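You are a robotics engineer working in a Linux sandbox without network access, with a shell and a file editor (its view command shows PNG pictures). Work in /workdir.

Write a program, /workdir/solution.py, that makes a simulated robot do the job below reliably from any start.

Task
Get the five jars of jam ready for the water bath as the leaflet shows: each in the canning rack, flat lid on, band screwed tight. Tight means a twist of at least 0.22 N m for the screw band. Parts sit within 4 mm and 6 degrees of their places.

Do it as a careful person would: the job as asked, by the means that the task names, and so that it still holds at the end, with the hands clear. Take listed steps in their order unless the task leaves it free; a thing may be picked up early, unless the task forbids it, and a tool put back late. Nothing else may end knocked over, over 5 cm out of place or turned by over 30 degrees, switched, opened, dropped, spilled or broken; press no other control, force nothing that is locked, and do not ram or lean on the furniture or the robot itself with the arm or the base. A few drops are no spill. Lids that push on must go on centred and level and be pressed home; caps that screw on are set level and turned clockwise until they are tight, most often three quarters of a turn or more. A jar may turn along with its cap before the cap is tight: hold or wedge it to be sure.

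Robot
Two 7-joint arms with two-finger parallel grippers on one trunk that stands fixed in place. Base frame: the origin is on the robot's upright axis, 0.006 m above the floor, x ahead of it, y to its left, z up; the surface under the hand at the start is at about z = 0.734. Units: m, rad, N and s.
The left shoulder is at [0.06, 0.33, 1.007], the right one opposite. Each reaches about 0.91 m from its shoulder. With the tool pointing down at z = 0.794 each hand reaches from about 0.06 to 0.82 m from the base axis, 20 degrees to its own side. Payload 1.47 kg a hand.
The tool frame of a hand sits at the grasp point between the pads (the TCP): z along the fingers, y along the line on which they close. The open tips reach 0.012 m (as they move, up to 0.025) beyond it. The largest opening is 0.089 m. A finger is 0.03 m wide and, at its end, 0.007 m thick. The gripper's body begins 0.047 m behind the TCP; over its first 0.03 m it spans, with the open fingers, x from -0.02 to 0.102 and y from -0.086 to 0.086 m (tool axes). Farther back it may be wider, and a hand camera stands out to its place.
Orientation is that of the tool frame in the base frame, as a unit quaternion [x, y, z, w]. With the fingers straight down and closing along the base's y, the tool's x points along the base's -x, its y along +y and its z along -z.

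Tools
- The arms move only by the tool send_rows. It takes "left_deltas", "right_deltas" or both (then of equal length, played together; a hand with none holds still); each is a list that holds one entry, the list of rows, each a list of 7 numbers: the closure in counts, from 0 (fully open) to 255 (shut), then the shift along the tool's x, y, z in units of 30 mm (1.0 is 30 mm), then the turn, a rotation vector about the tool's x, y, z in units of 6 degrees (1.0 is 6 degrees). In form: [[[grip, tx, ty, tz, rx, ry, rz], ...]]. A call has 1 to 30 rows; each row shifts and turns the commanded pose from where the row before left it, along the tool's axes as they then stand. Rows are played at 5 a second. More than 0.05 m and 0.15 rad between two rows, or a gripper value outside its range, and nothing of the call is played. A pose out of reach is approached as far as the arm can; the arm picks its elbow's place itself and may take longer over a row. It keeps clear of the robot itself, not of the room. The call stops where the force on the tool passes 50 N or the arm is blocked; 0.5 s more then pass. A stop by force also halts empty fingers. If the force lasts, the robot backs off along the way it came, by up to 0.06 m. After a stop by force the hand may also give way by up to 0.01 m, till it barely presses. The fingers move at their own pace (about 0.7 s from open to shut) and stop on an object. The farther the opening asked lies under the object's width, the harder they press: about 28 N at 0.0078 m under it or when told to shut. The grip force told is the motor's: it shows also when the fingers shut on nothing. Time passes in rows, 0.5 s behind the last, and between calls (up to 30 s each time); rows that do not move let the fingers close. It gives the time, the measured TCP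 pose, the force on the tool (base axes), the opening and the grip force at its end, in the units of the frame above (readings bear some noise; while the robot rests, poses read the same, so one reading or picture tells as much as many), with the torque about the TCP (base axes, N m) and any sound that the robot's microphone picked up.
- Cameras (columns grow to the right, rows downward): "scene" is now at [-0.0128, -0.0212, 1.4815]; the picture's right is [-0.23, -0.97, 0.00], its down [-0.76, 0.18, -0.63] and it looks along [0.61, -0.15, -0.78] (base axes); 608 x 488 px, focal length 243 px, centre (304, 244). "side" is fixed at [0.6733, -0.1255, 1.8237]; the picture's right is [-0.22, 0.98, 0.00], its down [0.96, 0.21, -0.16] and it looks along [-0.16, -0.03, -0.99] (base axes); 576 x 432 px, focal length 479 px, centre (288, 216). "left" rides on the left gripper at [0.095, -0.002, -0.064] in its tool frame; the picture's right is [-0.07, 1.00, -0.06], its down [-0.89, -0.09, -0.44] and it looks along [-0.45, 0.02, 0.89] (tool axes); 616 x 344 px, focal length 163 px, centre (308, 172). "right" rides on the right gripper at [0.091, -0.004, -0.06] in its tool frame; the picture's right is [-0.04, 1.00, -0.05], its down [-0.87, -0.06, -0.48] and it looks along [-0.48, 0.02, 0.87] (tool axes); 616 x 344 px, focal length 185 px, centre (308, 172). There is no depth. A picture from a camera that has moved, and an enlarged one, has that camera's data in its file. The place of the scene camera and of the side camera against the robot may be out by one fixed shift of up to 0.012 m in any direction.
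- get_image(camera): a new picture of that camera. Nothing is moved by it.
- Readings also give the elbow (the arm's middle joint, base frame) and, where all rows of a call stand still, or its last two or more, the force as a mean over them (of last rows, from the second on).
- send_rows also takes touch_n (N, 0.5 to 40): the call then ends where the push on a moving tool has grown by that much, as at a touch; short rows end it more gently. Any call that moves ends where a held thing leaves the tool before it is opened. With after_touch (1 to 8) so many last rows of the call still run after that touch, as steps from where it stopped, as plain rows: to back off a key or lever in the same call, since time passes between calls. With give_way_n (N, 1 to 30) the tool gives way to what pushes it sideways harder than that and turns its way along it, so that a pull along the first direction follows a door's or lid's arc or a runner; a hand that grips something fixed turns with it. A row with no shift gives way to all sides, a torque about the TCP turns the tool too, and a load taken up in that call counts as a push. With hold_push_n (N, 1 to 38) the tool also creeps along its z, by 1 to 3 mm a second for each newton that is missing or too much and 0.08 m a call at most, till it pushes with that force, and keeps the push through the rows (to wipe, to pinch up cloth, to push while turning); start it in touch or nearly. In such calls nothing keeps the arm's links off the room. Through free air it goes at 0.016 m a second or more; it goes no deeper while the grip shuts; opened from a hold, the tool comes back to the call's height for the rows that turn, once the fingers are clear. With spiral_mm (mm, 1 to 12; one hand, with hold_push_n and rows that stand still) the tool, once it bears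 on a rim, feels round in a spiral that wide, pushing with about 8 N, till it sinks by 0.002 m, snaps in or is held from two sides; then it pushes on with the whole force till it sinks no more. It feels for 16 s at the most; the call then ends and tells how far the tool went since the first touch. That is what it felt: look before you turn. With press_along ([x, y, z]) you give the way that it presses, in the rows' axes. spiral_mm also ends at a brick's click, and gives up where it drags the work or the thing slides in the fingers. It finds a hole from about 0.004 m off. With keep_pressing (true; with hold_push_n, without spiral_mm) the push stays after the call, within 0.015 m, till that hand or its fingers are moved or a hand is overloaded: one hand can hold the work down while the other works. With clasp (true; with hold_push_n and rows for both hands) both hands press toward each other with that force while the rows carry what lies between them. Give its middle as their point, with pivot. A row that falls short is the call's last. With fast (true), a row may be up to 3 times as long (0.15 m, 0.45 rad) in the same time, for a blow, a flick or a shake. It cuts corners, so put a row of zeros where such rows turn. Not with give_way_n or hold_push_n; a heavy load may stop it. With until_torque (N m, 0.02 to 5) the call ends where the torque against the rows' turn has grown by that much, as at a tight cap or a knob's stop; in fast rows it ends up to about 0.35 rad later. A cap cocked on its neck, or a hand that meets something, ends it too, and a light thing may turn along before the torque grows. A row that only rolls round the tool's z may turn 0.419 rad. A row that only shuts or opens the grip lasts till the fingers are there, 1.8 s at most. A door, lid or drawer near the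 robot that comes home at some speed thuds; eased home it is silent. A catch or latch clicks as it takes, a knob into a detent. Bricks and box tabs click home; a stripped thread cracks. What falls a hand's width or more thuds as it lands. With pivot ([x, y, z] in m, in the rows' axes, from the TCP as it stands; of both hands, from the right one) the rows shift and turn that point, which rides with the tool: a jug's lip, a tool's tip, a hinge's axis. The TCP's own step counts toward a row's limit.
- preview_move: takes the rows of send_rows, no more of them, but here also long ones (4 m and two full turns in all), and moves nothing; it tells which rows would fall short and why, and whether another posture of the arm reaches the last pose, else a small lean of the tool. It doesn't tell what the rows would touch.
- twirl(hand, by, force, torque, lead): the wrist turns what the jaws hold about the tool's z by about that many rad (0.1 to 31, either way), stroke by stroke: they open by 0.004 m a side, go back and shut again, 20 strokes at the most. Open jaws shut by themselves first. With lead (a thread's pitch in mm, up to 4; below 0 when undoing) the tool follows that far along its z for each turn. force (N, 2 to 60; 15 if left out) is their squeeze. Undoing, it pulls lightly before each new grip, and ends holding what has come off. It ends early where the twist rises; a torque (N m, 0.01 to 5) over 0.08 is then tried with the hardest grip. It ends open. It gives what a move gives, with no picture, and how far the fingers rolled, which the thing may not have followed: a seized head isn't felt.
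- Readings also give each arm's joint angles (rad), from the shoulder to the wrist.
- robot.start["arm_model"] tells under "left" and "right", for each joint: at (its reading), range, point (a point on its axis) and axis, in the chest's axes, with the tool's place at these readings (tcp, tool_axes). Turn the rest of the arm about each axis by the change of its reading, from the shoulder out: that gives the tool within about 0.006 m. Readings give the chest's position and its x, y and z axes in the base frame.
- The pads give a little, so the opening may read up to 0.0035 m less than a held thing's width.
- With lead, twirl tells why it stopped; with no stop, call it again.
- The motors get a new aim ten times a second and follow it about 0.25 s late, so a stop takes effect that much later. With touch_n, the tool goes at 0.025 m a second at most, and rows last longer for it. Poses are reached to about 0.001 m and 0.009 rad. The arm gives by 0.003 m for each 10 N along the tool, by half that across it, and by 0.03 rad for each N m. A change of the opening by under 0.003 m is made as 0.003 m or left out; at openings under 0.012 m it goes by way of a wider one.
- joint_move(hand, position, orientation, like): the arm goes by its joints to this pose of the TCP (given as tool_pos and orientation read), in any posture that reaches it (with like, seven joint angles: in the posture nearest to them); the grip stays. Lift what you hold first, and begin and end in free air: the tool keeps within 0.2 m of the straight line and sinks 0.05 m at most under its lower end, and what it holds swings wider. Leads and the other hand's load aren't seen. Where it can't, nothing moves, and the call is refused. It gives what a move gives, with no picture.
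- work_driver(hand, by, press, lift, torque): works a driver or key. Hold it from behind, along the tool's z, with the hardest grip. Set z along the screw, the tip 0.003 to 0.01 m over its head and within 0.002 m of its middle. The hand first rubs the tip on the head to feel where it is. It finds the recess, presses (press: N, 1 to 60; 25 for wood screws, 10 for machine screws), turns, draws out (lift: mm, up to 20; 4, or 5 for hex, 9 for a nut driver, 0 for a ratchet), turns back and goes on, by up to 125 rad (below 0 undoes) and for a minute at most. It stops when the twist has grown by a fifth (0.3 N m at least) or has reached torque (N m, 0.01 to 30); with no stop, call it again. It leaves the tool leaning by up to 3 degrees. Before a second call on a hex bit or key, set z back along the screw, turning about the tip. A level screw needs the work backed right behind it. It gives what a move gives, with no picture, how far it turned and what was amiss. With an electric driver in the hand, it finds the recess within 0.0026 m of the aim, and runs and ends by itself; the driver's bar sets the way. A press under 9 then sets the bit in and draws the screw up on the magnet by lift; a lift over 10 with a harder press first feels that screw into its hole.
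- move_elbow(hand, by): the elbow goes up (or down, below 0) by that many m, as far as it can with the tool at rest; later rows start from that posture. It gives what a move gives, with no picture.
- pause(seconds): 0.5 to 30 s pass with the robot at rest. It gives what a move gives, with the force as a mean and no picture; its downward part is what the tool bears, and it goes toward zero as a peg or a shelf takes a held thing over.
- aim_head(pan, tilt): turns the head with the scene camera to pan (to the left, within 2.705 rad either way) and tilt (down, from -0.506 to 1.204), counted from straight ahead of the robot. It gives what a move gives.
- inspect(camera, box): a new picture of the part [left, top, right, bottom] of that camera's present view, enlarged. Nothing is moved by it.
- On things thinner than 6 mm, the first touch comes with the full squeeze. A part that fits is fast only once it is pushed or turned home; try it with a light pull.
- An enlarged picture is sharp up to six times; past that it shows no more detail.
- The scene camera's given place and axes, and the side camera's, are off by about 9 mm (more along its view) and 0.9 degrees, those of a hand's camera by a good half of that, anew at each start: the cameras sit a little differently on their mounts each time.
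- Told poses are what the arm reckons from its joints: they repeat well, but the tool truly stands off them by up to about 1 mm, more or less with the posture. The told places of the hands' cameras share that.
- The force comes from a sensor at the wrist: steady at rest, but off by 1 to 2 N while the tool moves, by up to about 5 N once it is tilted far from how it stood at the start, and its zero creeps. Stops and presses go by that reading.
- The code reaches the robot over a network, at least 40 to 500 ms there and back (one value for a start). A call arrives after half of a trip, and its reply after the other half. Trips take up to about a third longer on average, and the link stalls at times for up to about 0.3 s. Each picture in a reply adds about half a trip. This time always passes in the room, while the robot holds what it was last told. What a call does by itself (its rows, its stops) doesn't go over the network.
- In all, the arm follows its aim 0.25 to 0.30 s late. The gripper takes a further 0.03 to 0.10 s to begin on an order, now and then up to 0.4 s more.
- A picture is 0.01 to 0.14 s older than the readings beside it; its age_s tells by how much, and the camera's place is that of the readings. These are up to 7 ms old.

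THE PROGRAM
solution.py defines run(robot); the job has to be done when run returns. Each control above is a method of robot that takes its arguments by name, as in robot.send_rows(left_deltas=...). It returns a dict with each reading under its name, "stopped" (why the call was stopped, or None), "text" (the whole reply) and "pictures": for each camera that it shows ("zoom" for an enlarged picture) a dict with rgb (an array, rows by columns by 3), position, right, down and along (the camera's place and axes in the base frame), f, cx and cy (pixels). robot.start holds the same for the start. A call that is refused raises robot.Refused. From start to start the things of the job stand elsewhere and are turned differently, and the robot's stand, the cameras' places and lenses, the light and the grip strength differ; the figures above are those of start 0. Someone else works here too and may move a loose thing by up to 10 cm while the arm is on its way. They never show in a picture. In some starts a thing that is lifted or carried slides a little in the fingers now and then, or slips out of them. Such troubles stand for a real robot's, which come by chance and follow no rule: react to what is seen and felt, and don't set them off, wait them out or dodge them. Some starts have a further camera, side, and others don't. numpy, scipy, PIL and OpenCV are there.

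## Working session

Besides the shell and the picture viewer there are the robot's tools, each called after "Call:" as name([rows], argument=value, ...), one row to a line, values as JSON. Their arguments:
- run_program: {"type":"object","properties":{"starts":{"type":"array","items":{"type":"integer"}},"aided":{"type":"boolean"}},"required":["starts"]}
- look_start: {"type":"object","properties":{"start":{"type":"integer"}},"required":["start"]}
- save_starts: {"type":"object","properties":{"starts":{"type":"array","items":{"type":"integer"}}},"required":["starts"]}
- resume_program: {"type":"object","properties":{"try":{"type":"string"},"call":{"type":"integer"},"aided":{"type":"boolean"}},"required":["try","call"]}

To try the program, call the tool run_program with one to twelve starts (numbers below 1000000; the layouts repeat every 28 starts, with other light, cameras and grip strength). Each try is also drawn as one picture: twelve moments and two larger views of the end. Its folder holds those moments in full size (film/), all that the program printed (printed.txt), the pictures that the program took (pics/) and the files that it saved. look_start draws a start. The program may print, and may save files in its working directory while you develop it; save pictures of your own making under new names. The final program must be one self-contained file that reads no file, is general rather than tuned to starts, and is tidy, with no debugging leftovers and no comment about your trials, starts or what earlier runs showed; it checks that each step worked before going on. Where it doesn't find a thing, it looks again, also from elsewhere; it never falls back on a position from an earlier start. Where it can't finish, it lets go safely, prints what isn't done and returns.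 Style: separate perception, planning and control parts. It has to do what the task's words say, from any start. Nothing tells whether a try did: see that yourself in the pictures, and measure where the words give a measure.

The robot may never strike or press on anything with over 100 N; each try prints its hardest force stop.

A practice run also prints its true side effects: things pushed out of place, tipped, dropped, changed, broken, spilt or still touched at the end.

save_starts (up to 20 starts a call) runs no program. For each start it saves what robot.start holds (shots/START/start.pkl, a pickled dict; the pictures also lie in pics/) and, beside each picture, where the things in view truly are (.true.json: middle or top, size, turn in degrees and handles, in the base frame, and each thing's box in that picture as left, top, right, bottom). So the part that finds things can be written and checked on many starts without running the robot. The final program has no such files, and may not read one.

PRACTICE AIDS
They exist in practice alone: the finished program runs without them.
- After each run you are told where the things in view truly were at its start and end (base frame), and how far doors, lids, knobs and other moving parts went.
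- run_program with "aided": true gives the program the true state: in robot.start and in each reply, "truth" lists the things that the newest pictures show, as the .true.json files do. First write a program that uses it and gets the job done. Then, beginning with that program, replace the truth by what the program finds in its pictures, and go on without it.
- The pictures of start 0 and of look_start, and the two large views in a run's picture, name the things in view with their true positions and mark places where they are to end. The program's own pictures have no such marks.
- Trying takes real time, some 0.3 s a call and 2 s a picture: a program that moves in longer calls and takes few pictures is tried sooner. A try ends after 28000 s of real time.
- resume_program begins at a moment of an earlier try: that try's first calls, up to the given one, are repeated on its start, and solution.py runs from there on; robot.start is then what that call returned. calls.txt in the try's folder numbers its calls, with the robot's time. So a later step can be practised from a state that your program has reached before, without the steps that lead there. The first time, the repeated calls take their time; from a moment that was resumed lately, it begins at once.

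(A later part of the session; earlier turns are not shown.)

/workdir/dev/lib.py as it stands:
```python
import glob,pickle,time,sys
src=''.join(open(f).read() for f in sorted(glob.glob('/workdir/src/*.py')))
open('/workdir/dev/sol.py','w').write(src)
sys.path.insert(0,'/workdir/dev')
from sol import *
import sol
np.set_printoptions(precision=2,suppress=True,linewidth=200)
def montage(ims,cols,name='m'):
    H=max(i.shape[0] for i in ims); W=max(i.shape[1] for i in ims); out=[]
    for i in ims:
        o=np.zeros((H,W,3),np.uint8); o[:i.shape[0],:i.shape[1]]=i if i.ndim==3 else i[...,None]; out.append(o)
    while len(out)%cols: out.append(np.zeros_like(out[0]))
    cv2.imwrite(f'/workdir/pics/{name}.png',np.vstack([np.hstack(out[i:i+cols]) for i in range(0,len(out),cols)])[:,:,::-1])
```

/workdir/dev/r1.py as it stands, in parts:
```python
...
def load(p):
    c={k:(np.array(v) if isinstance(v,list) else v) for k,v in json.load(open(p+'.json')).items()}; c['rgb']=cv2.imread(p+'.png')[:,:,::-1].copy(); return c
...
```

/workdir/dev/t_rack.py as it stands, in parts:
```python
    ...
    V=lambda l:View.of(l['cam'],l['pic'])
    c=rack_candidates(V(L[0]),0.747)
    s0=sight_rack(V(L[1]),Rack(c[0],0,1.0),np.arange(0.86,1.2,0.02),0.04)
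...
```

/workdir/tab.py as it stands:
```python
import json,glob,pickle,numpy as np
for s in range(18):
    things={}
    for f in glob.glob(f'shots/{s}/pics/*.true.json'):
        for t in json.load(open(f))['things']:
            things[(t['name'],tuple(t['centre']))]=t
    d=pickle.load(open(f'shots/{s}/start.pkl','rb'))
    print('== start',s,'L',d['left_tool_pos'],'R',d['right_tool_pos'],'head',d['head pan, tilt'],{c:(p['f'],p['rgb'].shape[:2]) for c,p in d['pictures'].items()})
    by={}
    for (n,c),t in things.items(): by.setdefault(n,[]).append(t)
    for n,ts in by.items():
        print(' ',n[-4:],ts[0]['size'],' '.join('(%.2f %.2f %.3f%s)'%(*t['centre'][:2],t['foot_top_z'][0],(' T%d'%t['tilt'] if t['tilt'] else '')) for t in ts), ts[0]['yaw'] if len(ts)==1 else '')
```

```bash
cd /workdir && cat > dev/v1.py <<'E'
from lib import *
ims=[]
for f in sorted(glob.glob('runs/01[23]_*/log.pkl')):
    L=pickle.load(open(f,'rb'))
    print(f,L[0]['pic']['f'],L[0]['pic']['rgb'].shape,L[0]['st']['head pan, tilt'],[ (l['box'] and np.round(l['box'])) for l in L[1:4]], len(L))
    ims.append(L[0]['pic']['rgb'])
montage(ims[:6],3)
E
python dev/v1.py; python tab.py | grep -E "==|rack"
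```

```text
runs/012_start0/log.pkl 243.1 (488, 608, 3) [-0.234, 0.89] [array([279., 207., 346., 265.]), array([306., 177., 480., 311.]), array([135., 196., 326., 357.])] 38
runs/012_start5/log.pkl 312.3 (488, 608, 3) [-0.175, 0.927] [array([255., 188., 344., 267.]), array([291., 150., 520., 331.]), array([ 66., 169., 313., 375.])] 38
runs/012_start9/log.pkl 283.6 (488, 608, 3) [-0.002, 1.002] [array([253., 191., 340., 269.]), array([288., 142., 504., 316.]), array([ 89., 142., 306., 316.])] 36
runs/013_start31/log.pkl 250.5 (488, 608, 3) [0.0, 0.904] [array([287., 200., 357., 260.]), array([315., 183., 510., 338.]), array([141., 183., 331., 338.])] 38
runs/013_start39/log.pkl 263.2 (488, 608, 3) [0.028, 0.791] [array([262., 230., 336., 293.]), array([289., 216., 496., 387.]), array([101., 213., 306., 380.])] 36
runs/013_start41/log.pkl 300.3 (488, 608, 3) [-0.113, 0.913] [array([294., 191., 378., 264.]), array([327., 160., 553., 336.]), array([119., 172., 349., 363.])] 36
runs/013_start43/log.pkl 269.4 (488, 608, 3) [0.063, 0.897] [array([267., 195., 343., 259.]), array([294., 183., 503., 355.]), array([107., 178., 311., 341.])] 37
== start 0 L [0.4628, 0.0073, 1.0558] R [0.4384, -0.4284, 1.0702] head [-0.234, 0.89] {'scene': (243.1, (488, 608)), 'right': (184.8, (344, 616)), 'left': (163.2, (344, 616)), 'side': (478.7, (432, 576))}
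  rack [0.219, 0.219, 0.053] (0.60 -0.20 0.734) -87.0
== start 1 L [0.43, 0.2596, 1.0505] R [0.4255, -0.1821, 1.0698] head [0.012, 0.946] {'scene': (249.2, (488, 608)), 'right': (197.1, (344, 616)), 'left': (190.3, (344, 616)), 'side': (579.1, (432, 576))}
  rack [0.217, 0.217, 0.052] (0.59 0.04 0.746) -89.0
== start 2 L [0.3686, 0.1323, 1.0849] R [0.413, -0.2097, 1.0938] head [-0.066, 0.913] {'scene': (254.2, (488, 608)), 'right': (175.2, (344, 616)), 'left': (197.0, (344, 616)), 'side': (558.4, (432, 576))}
  rack [0.216, 0.216, 0.052] (0.61 -0.03 0.747) -90.0
== start 3 L [0.4685, 0.2565, 0.9892] R [0.4318, -0.1659, 1.0058] head [-0.066, 0.951] {'scene': (296.7, (488, 608)), 'right': (194.8, (344, 616)), 'left': (196.3, (344, 616)), 'side': (593.5, (432, 576))}
  rack [0.217, 0.217, 0.052] (0.62 -0.07 0.739) -96.0
== start 4 L [0.4422, 0.137, 1.0025] R [0.4615, -0.2785, 0.9883] head [-0.188, 0.937] {'scene': (253.5, (488, 608)), 'right': (174.0, (344, 616)), 'left': (202.8, (344, 616)), 'side': (475.8, (432, 576))}
  rack [0.208, 0.208, 0.05] (0.55 -0.20 0.739) -85.0
== start 5 L [0.3704, 0.1273, 1.0735] R [0.4543, -0.2216, 1.034] head [-0.175, 0.927] {'scene': (312.3, (488, 608)), 'right': (183.4, (344, 616)), 'left': (185.0, (344, 616)), 'side': (593.5, (432, 576))}
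  rack [0.241, 0.241, 0.058] (0.58 -0.11 0.744) -103.0
== start 6 L [0.359, 0.1565, 1.0952] R [0.4181, -0.1976, 1.0748] head [0.0, 0.897] {'scene': (274.4, (488, 608)), 'right': (166.4, (344, 616)), 'left': (167.2, (344, 616)), 'side': (454.3, (432, 576))}
  rack [0.24, 0.24, 0.058] (0.64 -0.01 0.748) -95.0
== start 7 L [0.4663, 0.2604, 1.0282] R [0.4282, -0.1747, 1.0649] head [0.066, 0.757] {'scene': (254.7, (488, 608)), 'right': (177.6, (344, 616)), 'left': (191.6, (344, 616)), 'side': (485.3, (432, 576))}
  rack [0.237, 0.237, 0.057] (0.56 0.06 0.731) -71.0
== start 8 L [0.3971, 0.2373, 1.0493] R [0.4445, -0.13, 0.9964] head [0.136, 0.981] {'scene': (259.3, (488, 608)), 'right': (189.1, (344, 616)), 'left': (172.5, (344, 616)), 'side': (593.5, (432, 576))}
  rack [0.229, 0.229, 0.055] (0.46 0.07 0.736) -91.0
== start 9 L [0.4303, 0.1728, 1.0163] R [0.4309, -0.1688, 1.0175] head [-0.002, 1.002] {'scene': (283.6, (488, 608)), 'right': (164.4, (344, 616)), 'left': (164.5, (344, 616)), 'side': (452.0, (432, 576))}
  rack [0.218, 0.218, 0.052] (0.49 0.02 0.735) -76.0
== start 10 L [0.4863, 0.2031, 0.9916] R [0.5358, -0.3224, 1.0076] head [-0.005, 0.99] {'scene': (242.2, (488, 608)), 'right': (205.9, (344, 616)), 'left': (170.9, (344, 616)), 'side': (503.8, (432, 576))}
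  rack [0.217, 0.217, 0.052] (0.62 -0.08 0.735) -99.0
== start 11 L [0.434, 0.1607, 1.0425] R [0.4342, -0.1595, 1.0556] head [0.024, 0.878] {'scene': (312.9, (488, 608)), 'right': (185.5, (344, 616)), 'left': (194.3, (344, 616)), 'side': (369.1, (432, 576))}
  rack [0.234, 0.234, 0.056] (0.62 0.04 0.747) -94.0
== start 12 L [0.4626, 0.0035, 1.0731] R [0.4118, -0.3969, 1.0802] head [-0.304, 0.986] {'scene': (254.9, (488, 608)), 'right': (183.4, (344, 616)), 'left': (197.6, (344, 616)), 'side': (499.5, (432, 576))}
  rack [0.221, 0.221, 0.053] (0.51 -0.21 0.733) -82.0
== start 13 L [0.4608, 0.0343, 0.9896] R [0.3893, -0.2501, 1.0615] head [-0.14, 0.909] {'scene': (284.6, (488, 608)), 'right': (194.7, (344, 616)), 'left': (204.6, (344, 616)), 'side': (389.8, (432, 576))}
  rack [0.208, 0.208, 0.05] (0.60 -0.18 0.740) -109.0
== start 14 L [0.4587, 0.2256, 0.975] R [0.4455, -0.1252, 0.9806] head [0.003, 0.913] {'scene': (231.6, (488, 608)), 'right': (173.2, (344, 616)), 'left': (185.4, (344, 616)), 'side': (470.5, (432, 576))}
  rack [0.233, 0.233, 0.056] (0.57 -0.07 0.736) -109.0
== start 15 L [0.3926, 0.2447, 1.0938] R [0.3827, -0.0849, 1.0715] head [0.093, 0.913] {'scene': (271.3, (488, 608)), 'right': (179.3, (344, 616)), 'left': (174.2, (344, 616)), 'side': (422.2, (432, 576))}
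  rack [0.241, 0.241, 0.058] (0.63 0.04 0.747) -97.0
== start 16 L [0.5059, 0.0994, 0.9882] R [0.5067, -0.2694, 1.012] head [-0.086, 0.956] {'scene': (300.7, (488, 608)), 'right': (183.0, (344, 616)), 'left': (166.7, (344, 616)), 'side': (421.9, (432, 576))}
  rack [0.228, 0.228, 0.055] (0.51 -0.11 0.739) -81.0
== start 17 L [0.3904, 0.2508, 1.0805] R [0.4524, -0.0977, 1.0366] head [0.12, 0.953] {'scene': (250.3, (488, 608)), 'right': (193.7, (344, 616)), 'left': (171.1, (344, 616)), 'side': (593.5, (432, 576))}
  rack [0.23, 0.23, 0.056] (0.55 0.09 0.733) -83.0
```

View /workdir/pics/m.png

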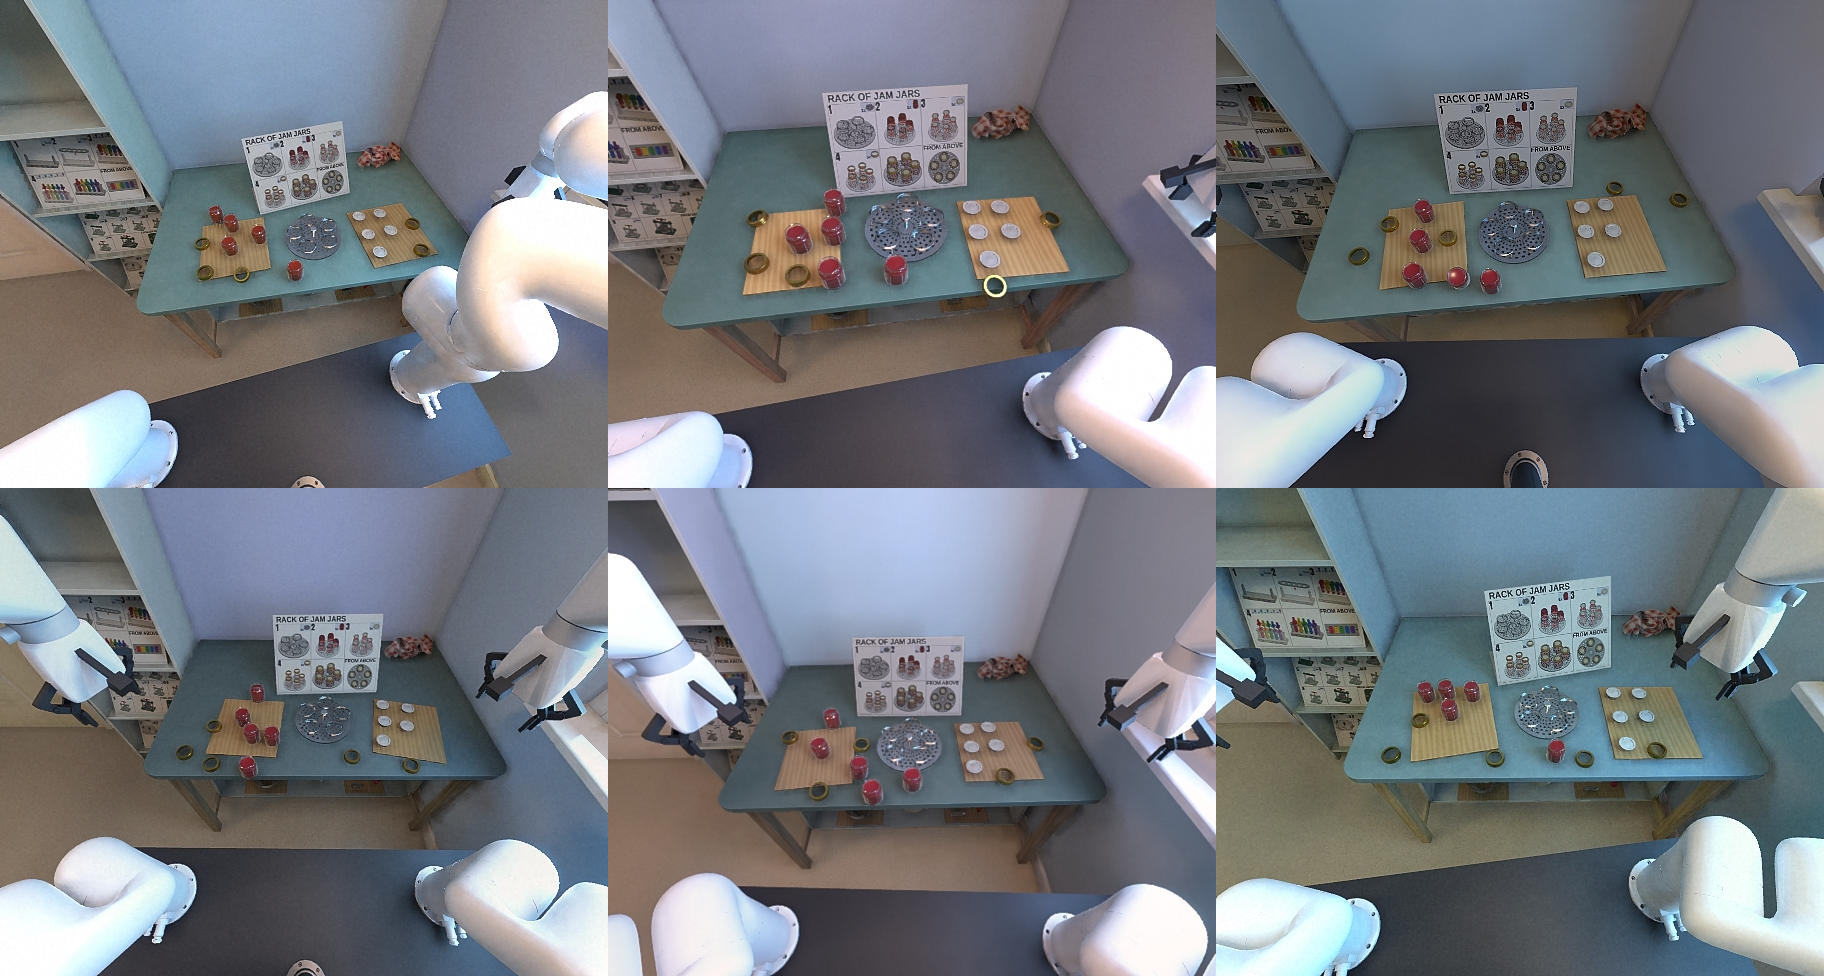

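```bash
cd /workdir && sed -i 's/    c=rack_candidates(V(L\[0\]),0.747)/    c=[np.r_[np.array(T["centre"][:2])+np.random.uniform(-.015,.015,2),0.747]]/' dev/t_rack.py && python dev/t_rack.py
```

```text
runs/012_start0/log.pkl 1 [-11.9    7.14] [127, 88, 97, 149, 113, 88, 148, 120, 150, 123, 124] t 6.5
  rms [0.14 0.16 0.19 0.14 0.15 0.18 0.16 0.16 0.14 0.14 0.19] off [0.09 0.2  0.08 0.36 0.05 0.42 0.24 0.1  0.32 0.38 0.26]
  err [0.76 0.18] plate z 6.1 yaw -0.42 dia 0.2187 s 1.001 [5.34 5.98 6.35 9.36 6.37 5.97] t 6.9
   {'left': array([-2.61, -0.07, -2.89,  7.32,  3.17, -8.22]), 'right': array([-2.54, -2.97, -7.68, 12.27, -2.97, -0.56]), 'scene': array([ 2.02, -2.03, 18.29, -5.61, -5.01, 13.14])}
runs/012_start5/log.pkl 1 [8.38 4.93] [116, 118, 122, 145, 121, 117, 144, 125, 148, 130, 126] t 7.2
  rms [0.13 0.15 0.16 0.14 0.12 0.12 0.11 0.12 0.12 0.1  0.14] off [0.13 0.12 0.08 0.52 0.18 0.23 0.37 0.36 0.25 0.14 0.37]
  err [ 0.73 -0.6 ] plate z 7.9 yaw -0.43 dia 0.2185 s 1.103 [ 5.99  6.36 10.    6.47  6.17  5.35] t 7.8
   {'left': array([-2.6 , -2.68,  4.27,  0.  , -3.84,  9.69]), 'right': array([-2.84,  2.95, -2.31, -4.62,  4.13,  1.61]), 'scene': array([-7.71, 10.08, 18.59,  2.97, 14.93, -8.61])}
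runs/012_start9/log.pkl 1 [ 5.62 14.35] [122, 143, 120, 148, 114, 108, 145, 126, 151, 131, 131] t 6.9
  rms [0.15 0.18 0.26 0.24 0.23 0.17 0.14 0.12 0.13 0.13 0.17] off [0.04 1.08 0.79 1.15 0.63 0.57 0.47 0.44 0.81 0.38 0.6 ]
  err [0.39 0.  ] plate z 7.0 yaw -0.65 dia 0.2189 s 0.996 [ 6.49  5.61  6.35  6.95 10.86  7.04] t 7.3
   {'left': array([-1.19, -3.09,  2.35, -5.4 , -3.54,  4.97]), 'right': array([ 1.61, -1.1 , -2.62, -2.08, -5.99, -8.1 ]), 'scene': array([-7.65,  1.19, 11.75, -2.02,  4.16, 13.72])}
runs/013_start31/log.pkl 1 [  8.22 -14.18] [121, 117, 116, 148, 119, 116, 138, 136, 151, 132, 128] t 7.3
  rms [0.14 0.13 0.14 0.12 0.12 0.16 0.12 0.13 0.15 0.14 0.17] off [0.05 0.12 0.23 0.76 0.13 0.75 0.77 0.83 0.73 0.09 0.1 ]
  err [-1.06  0.28] plate z 8.5 yaw -0.71 dia 0.2206 s 0.983 [ 6.57  7.04 10.48  6.94  6.49  5.91] t 7.7
   {'left': array([ 1.72,  0.11,  9.27, -6.26,  1.2 , -4.08]), 'right': array([ 0.72, -1.27,  8.96,  3.1 ,  1.44,  0.4 ]), 'scene': array([ -8.31,   6.94,  15.35,   3.42,   2.46, -14.11])}
runs/013_start39/log.pkl 1 [ 1.68 -5.75] [119, 131, 126, 147, 125, 119, 121, 124, 152, 135, 116] t 7.3
  rms [0.13 0.12 0.12 0.12 0.13 0.14 0.14 0.14 0.13 0.14 0.18] off [0.21 0.36 0.06 0.28 0.04 0.36 0.24 0.11 0.28 0.08 0.37]
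  err [-0.04 -0.45] plate z 7.1 yaw -0.79 dia 0.2194 s 1.066 [ 5.77  6.31  6.81 10.26  6.91  6.49] t 7.9
   {'left': array([ 2.65, -2.73,  4.4 , -8.75, 11.61, -0.99]), 'right': array([ 1.61,  4.61, -8.32, -0.89, -4.6 , -2.88]), 'scene': array([ -1.22,  12.2 ,  11.61, -14.56,  -6.41,  11.54])}
runs/013_start41/log.pkl 1 [-13.05   8.2 ] [121, 95, 106, 153, 86, 88, 148, 126, 152, 137, 133] t 6.8
  rms [0.14 0.19 0.18 0.17 0.16 0.17 0.13 0.12 0.15 0.15 0.15] off [0.15 0.67 0.22 0.71 0.4  0.71 0.24 0.22 0.47 0.31 0.35]
  err [-0.79 -0.24] plate z 5.4 yaw -0.44 dia 0.2185 s 0.952 [6.66 9.85 6.71 6.39 5.65 6.34] t 7.3
   {'left': array([ 0.91, -1.38, -3.42,  2.1 , -5.42, -1.67]), 'right': array([-3.97,  2.12, -0.69, -0.67, -2.49, -0.79]), 'scene': array([  7.65,   9.95, -11.54,  -9.63,   3.36,  10.59])}
runs/013_start43/log.pkl 1 [-0.71 12.9 ] [120, 130, 122, 146, 129, 121, 118, 113, 148, 123, 116] t 7.1
  rms [0.16 0.13 0.11 0.13 0.13 0.14 0.14 0.11 0.12 0.13 0.16] off [0.29 0.28 0.09 0.37 0.09 0.4  0.09 0.18 0.42 0.18 0.32]
  err [0.04 0.03] plate z 8.0 yaw -0.5 dia 0.2198 s 1.096 [ 5.88  6.44 10.11  6.44  6.    5.34] t 7.6
   {'left': array([ 4.08, -3.31, -0.12,  1.22,  7.59, -1.99]), 'right': array([-4.23,  7.45,  2.92, -4.2 , -2.66,  9.9 ]), 'scene': array([ -6.96,   2.27,  15.  , -22.3 ,  -1.84,   6.59])}
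```

```bash
cd /workdir && cat > dev/v2.py <<'E'
from lib import *
import json
R={}
for s in range(18):
    sz={}
    for f in glob.glob(f'shots/{s}/pics/*.true.json'):
        for t in json.load(open(f))['things']: sz[t['name']]=np.array(t['size'])
    r=[v for k,v in sz.items() if 'rack' in k][0][0]
    for k,v in sz.items(): R.setdefault(k,[]).append(v/r*219)
for k,v in R.items(): print(k,np.mean(v,0),np.std(v,0))
for kind in ('canning jar','screw band','flat lid'):
  for cam in ('hand','scene'):
    ims=[]
    for f in sorted(glob.glob('runs/01[23]_*/log.pkl')):
        L=pickle.load(open(f,'rb'))
        ls=[l for l in L if l['tag']==kind and (l['cam']=='scene')==(cam=='scene')]
        for l in ls[:5]:
            im=l['pic']['rgb']; s=min(300/im.shape[1],230/im.shape[0]); ims.append(cv2.resize(im,None,fx=s,fy=s,interpolation=cv2.INTER_AREA))
    if ims: montage(ims,6,kind.split()[1]+'_'+cam)
print(L[5]['truth'][0])
E
python dev/v2.py
```

```text
canning rack [219.   219.    52.67] [0.   0.   0.24]
canning jar [54.62 54.62 64.55] [0.23 0.23 0.25]
flat lid [49.33 49.33  3.9 ] [0.26 0.26 0.18]
screw band [55.64 55.64 14.75] [0.26 0.26 0.31]
{'name': 'canning rack', 'centre': [0.63, 0.044, 0.776], 'size': [0.241, 0.241, 0.058], 'yaw': -97.0, 'tilt': 0, 'foot_top_z': [0.747, 0.805]}
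```

View /workdir/pics/jar_hand.png

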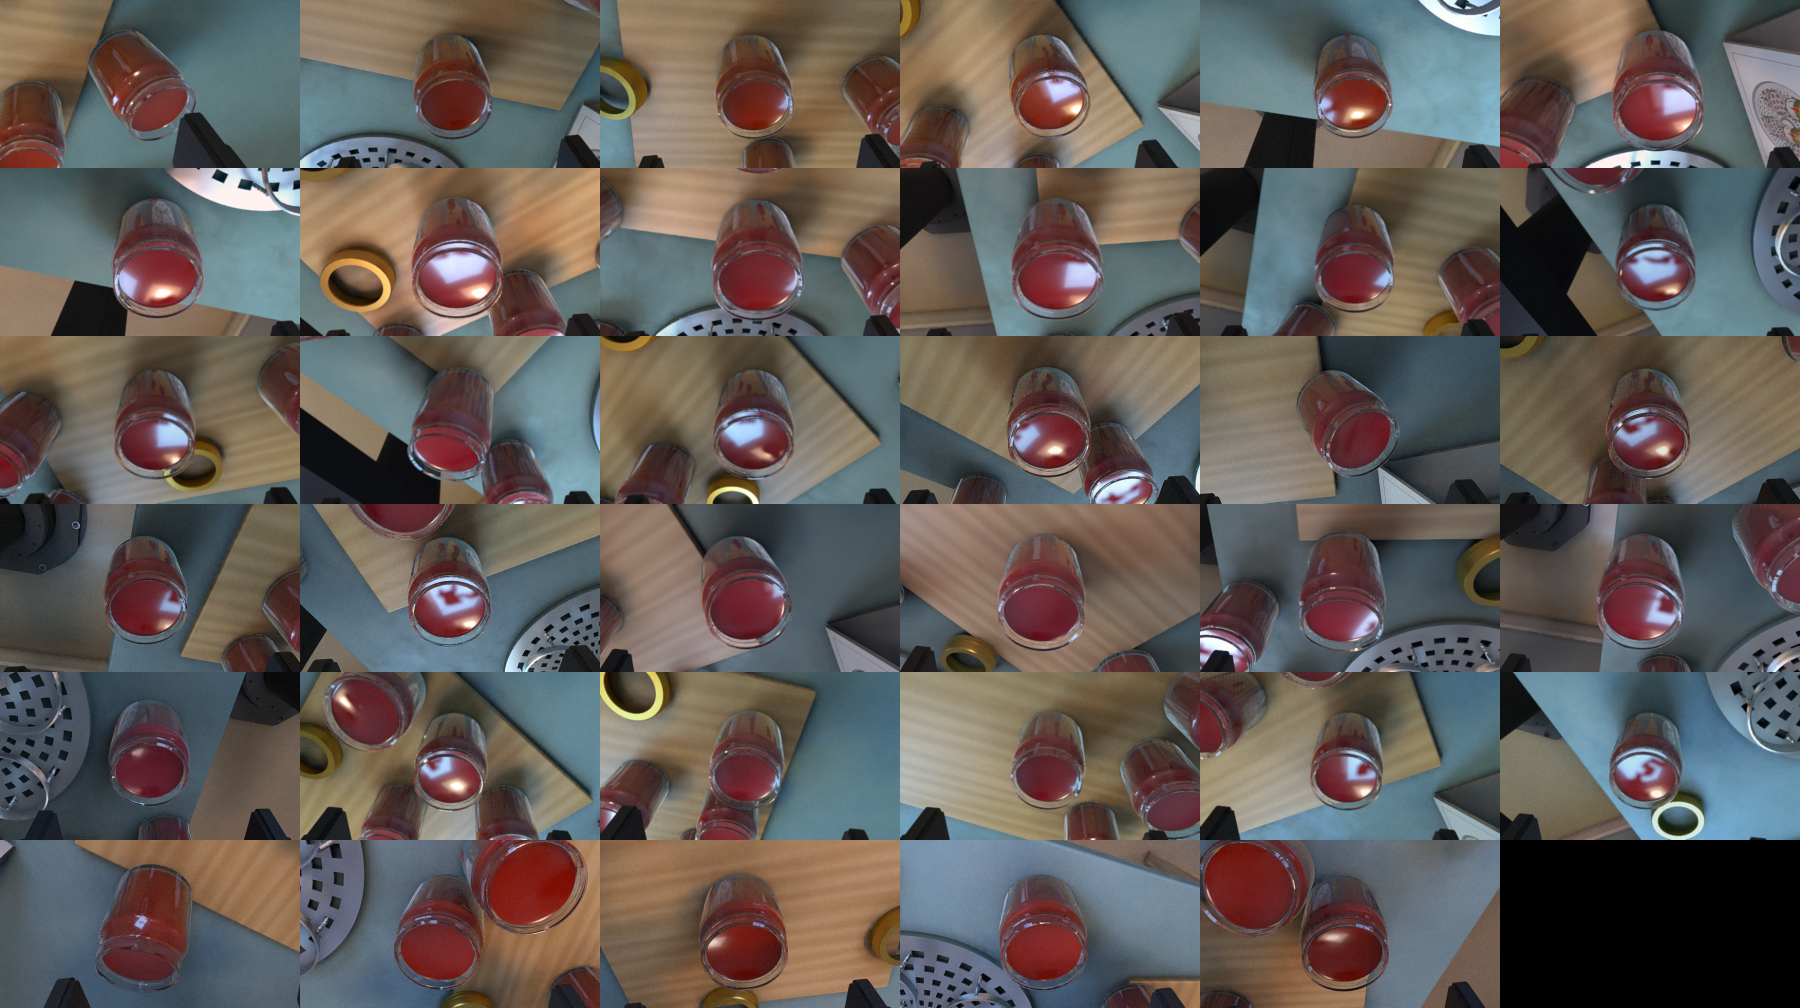

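View /workdir/pics/band_hand.png

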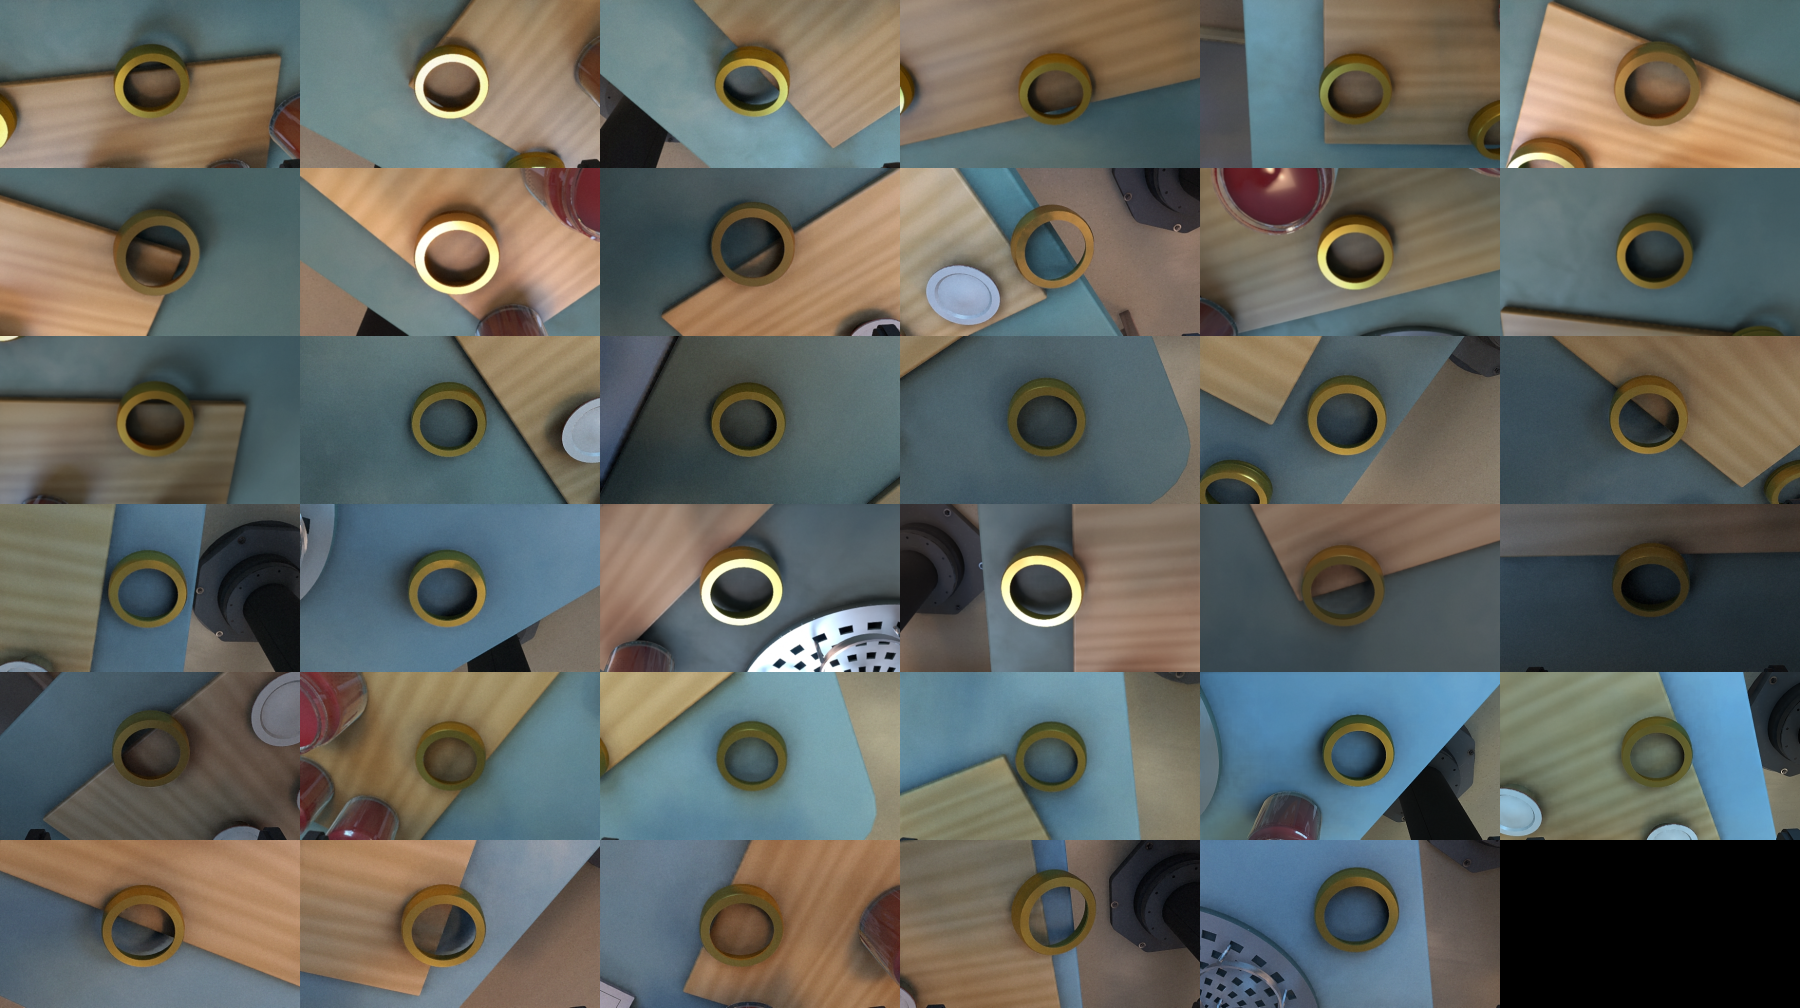

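View /workdir/pics/lid_hand.png

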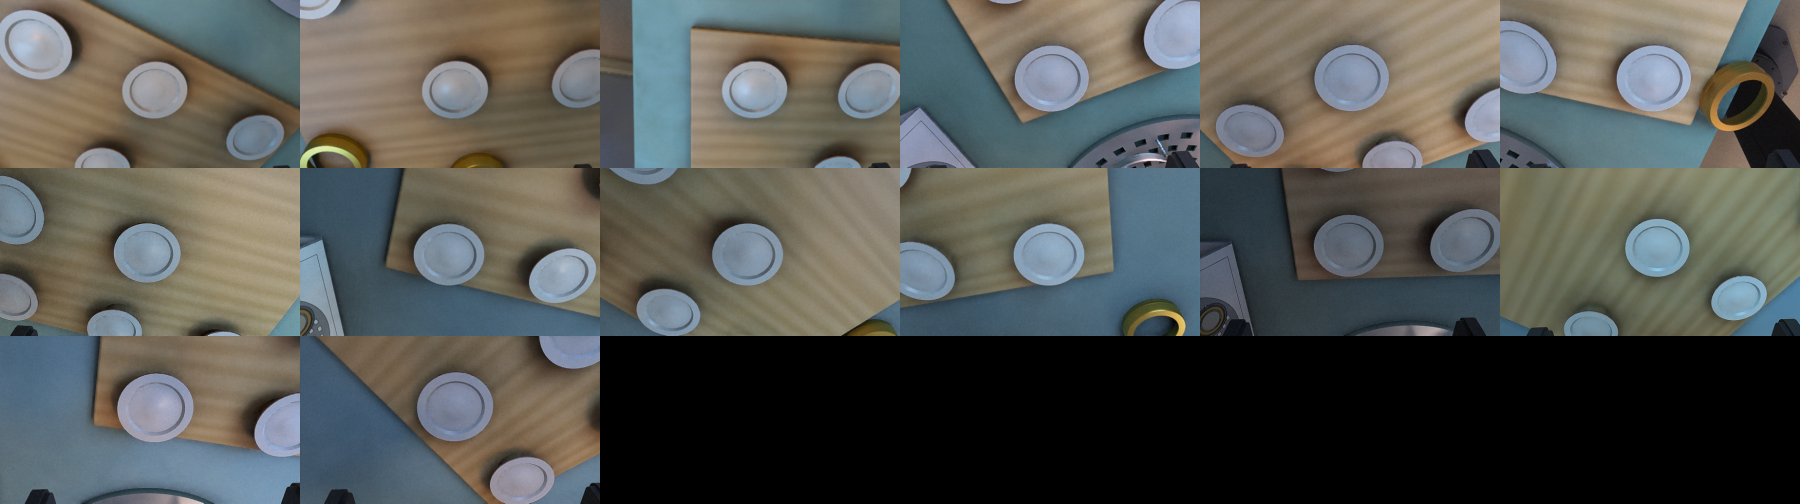

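```bash
cd /workdir && cat > dev/v3.py <<'E'
from lib import *
ims=[];tl=[]
for f in sorted(glob.glob('runs/01[23]_*/log.pkl')):
    L=pickle.load(open(f,'rb'))
    ls=[l for l in L if l['tag']=='canning jar' and l['cam']!='scene']
    for l in ls[1:3]:
        im=l['pic']['rgb']; h,w=im.shape[:2]; ims.append(cv2.resize(im[50:300,w//2-105:w//2+115],None,fx=2,fy=2,interpolation=cv2.INTER_CUBIC))
    tl+=[l['pic']['rgb'] for l in L if l['tag']=='tile']
montage(ims[:8],4,'m'); montage(tl[2:14],3,'m2')
E
python dev/v3.py
```

```text
(no output)
```

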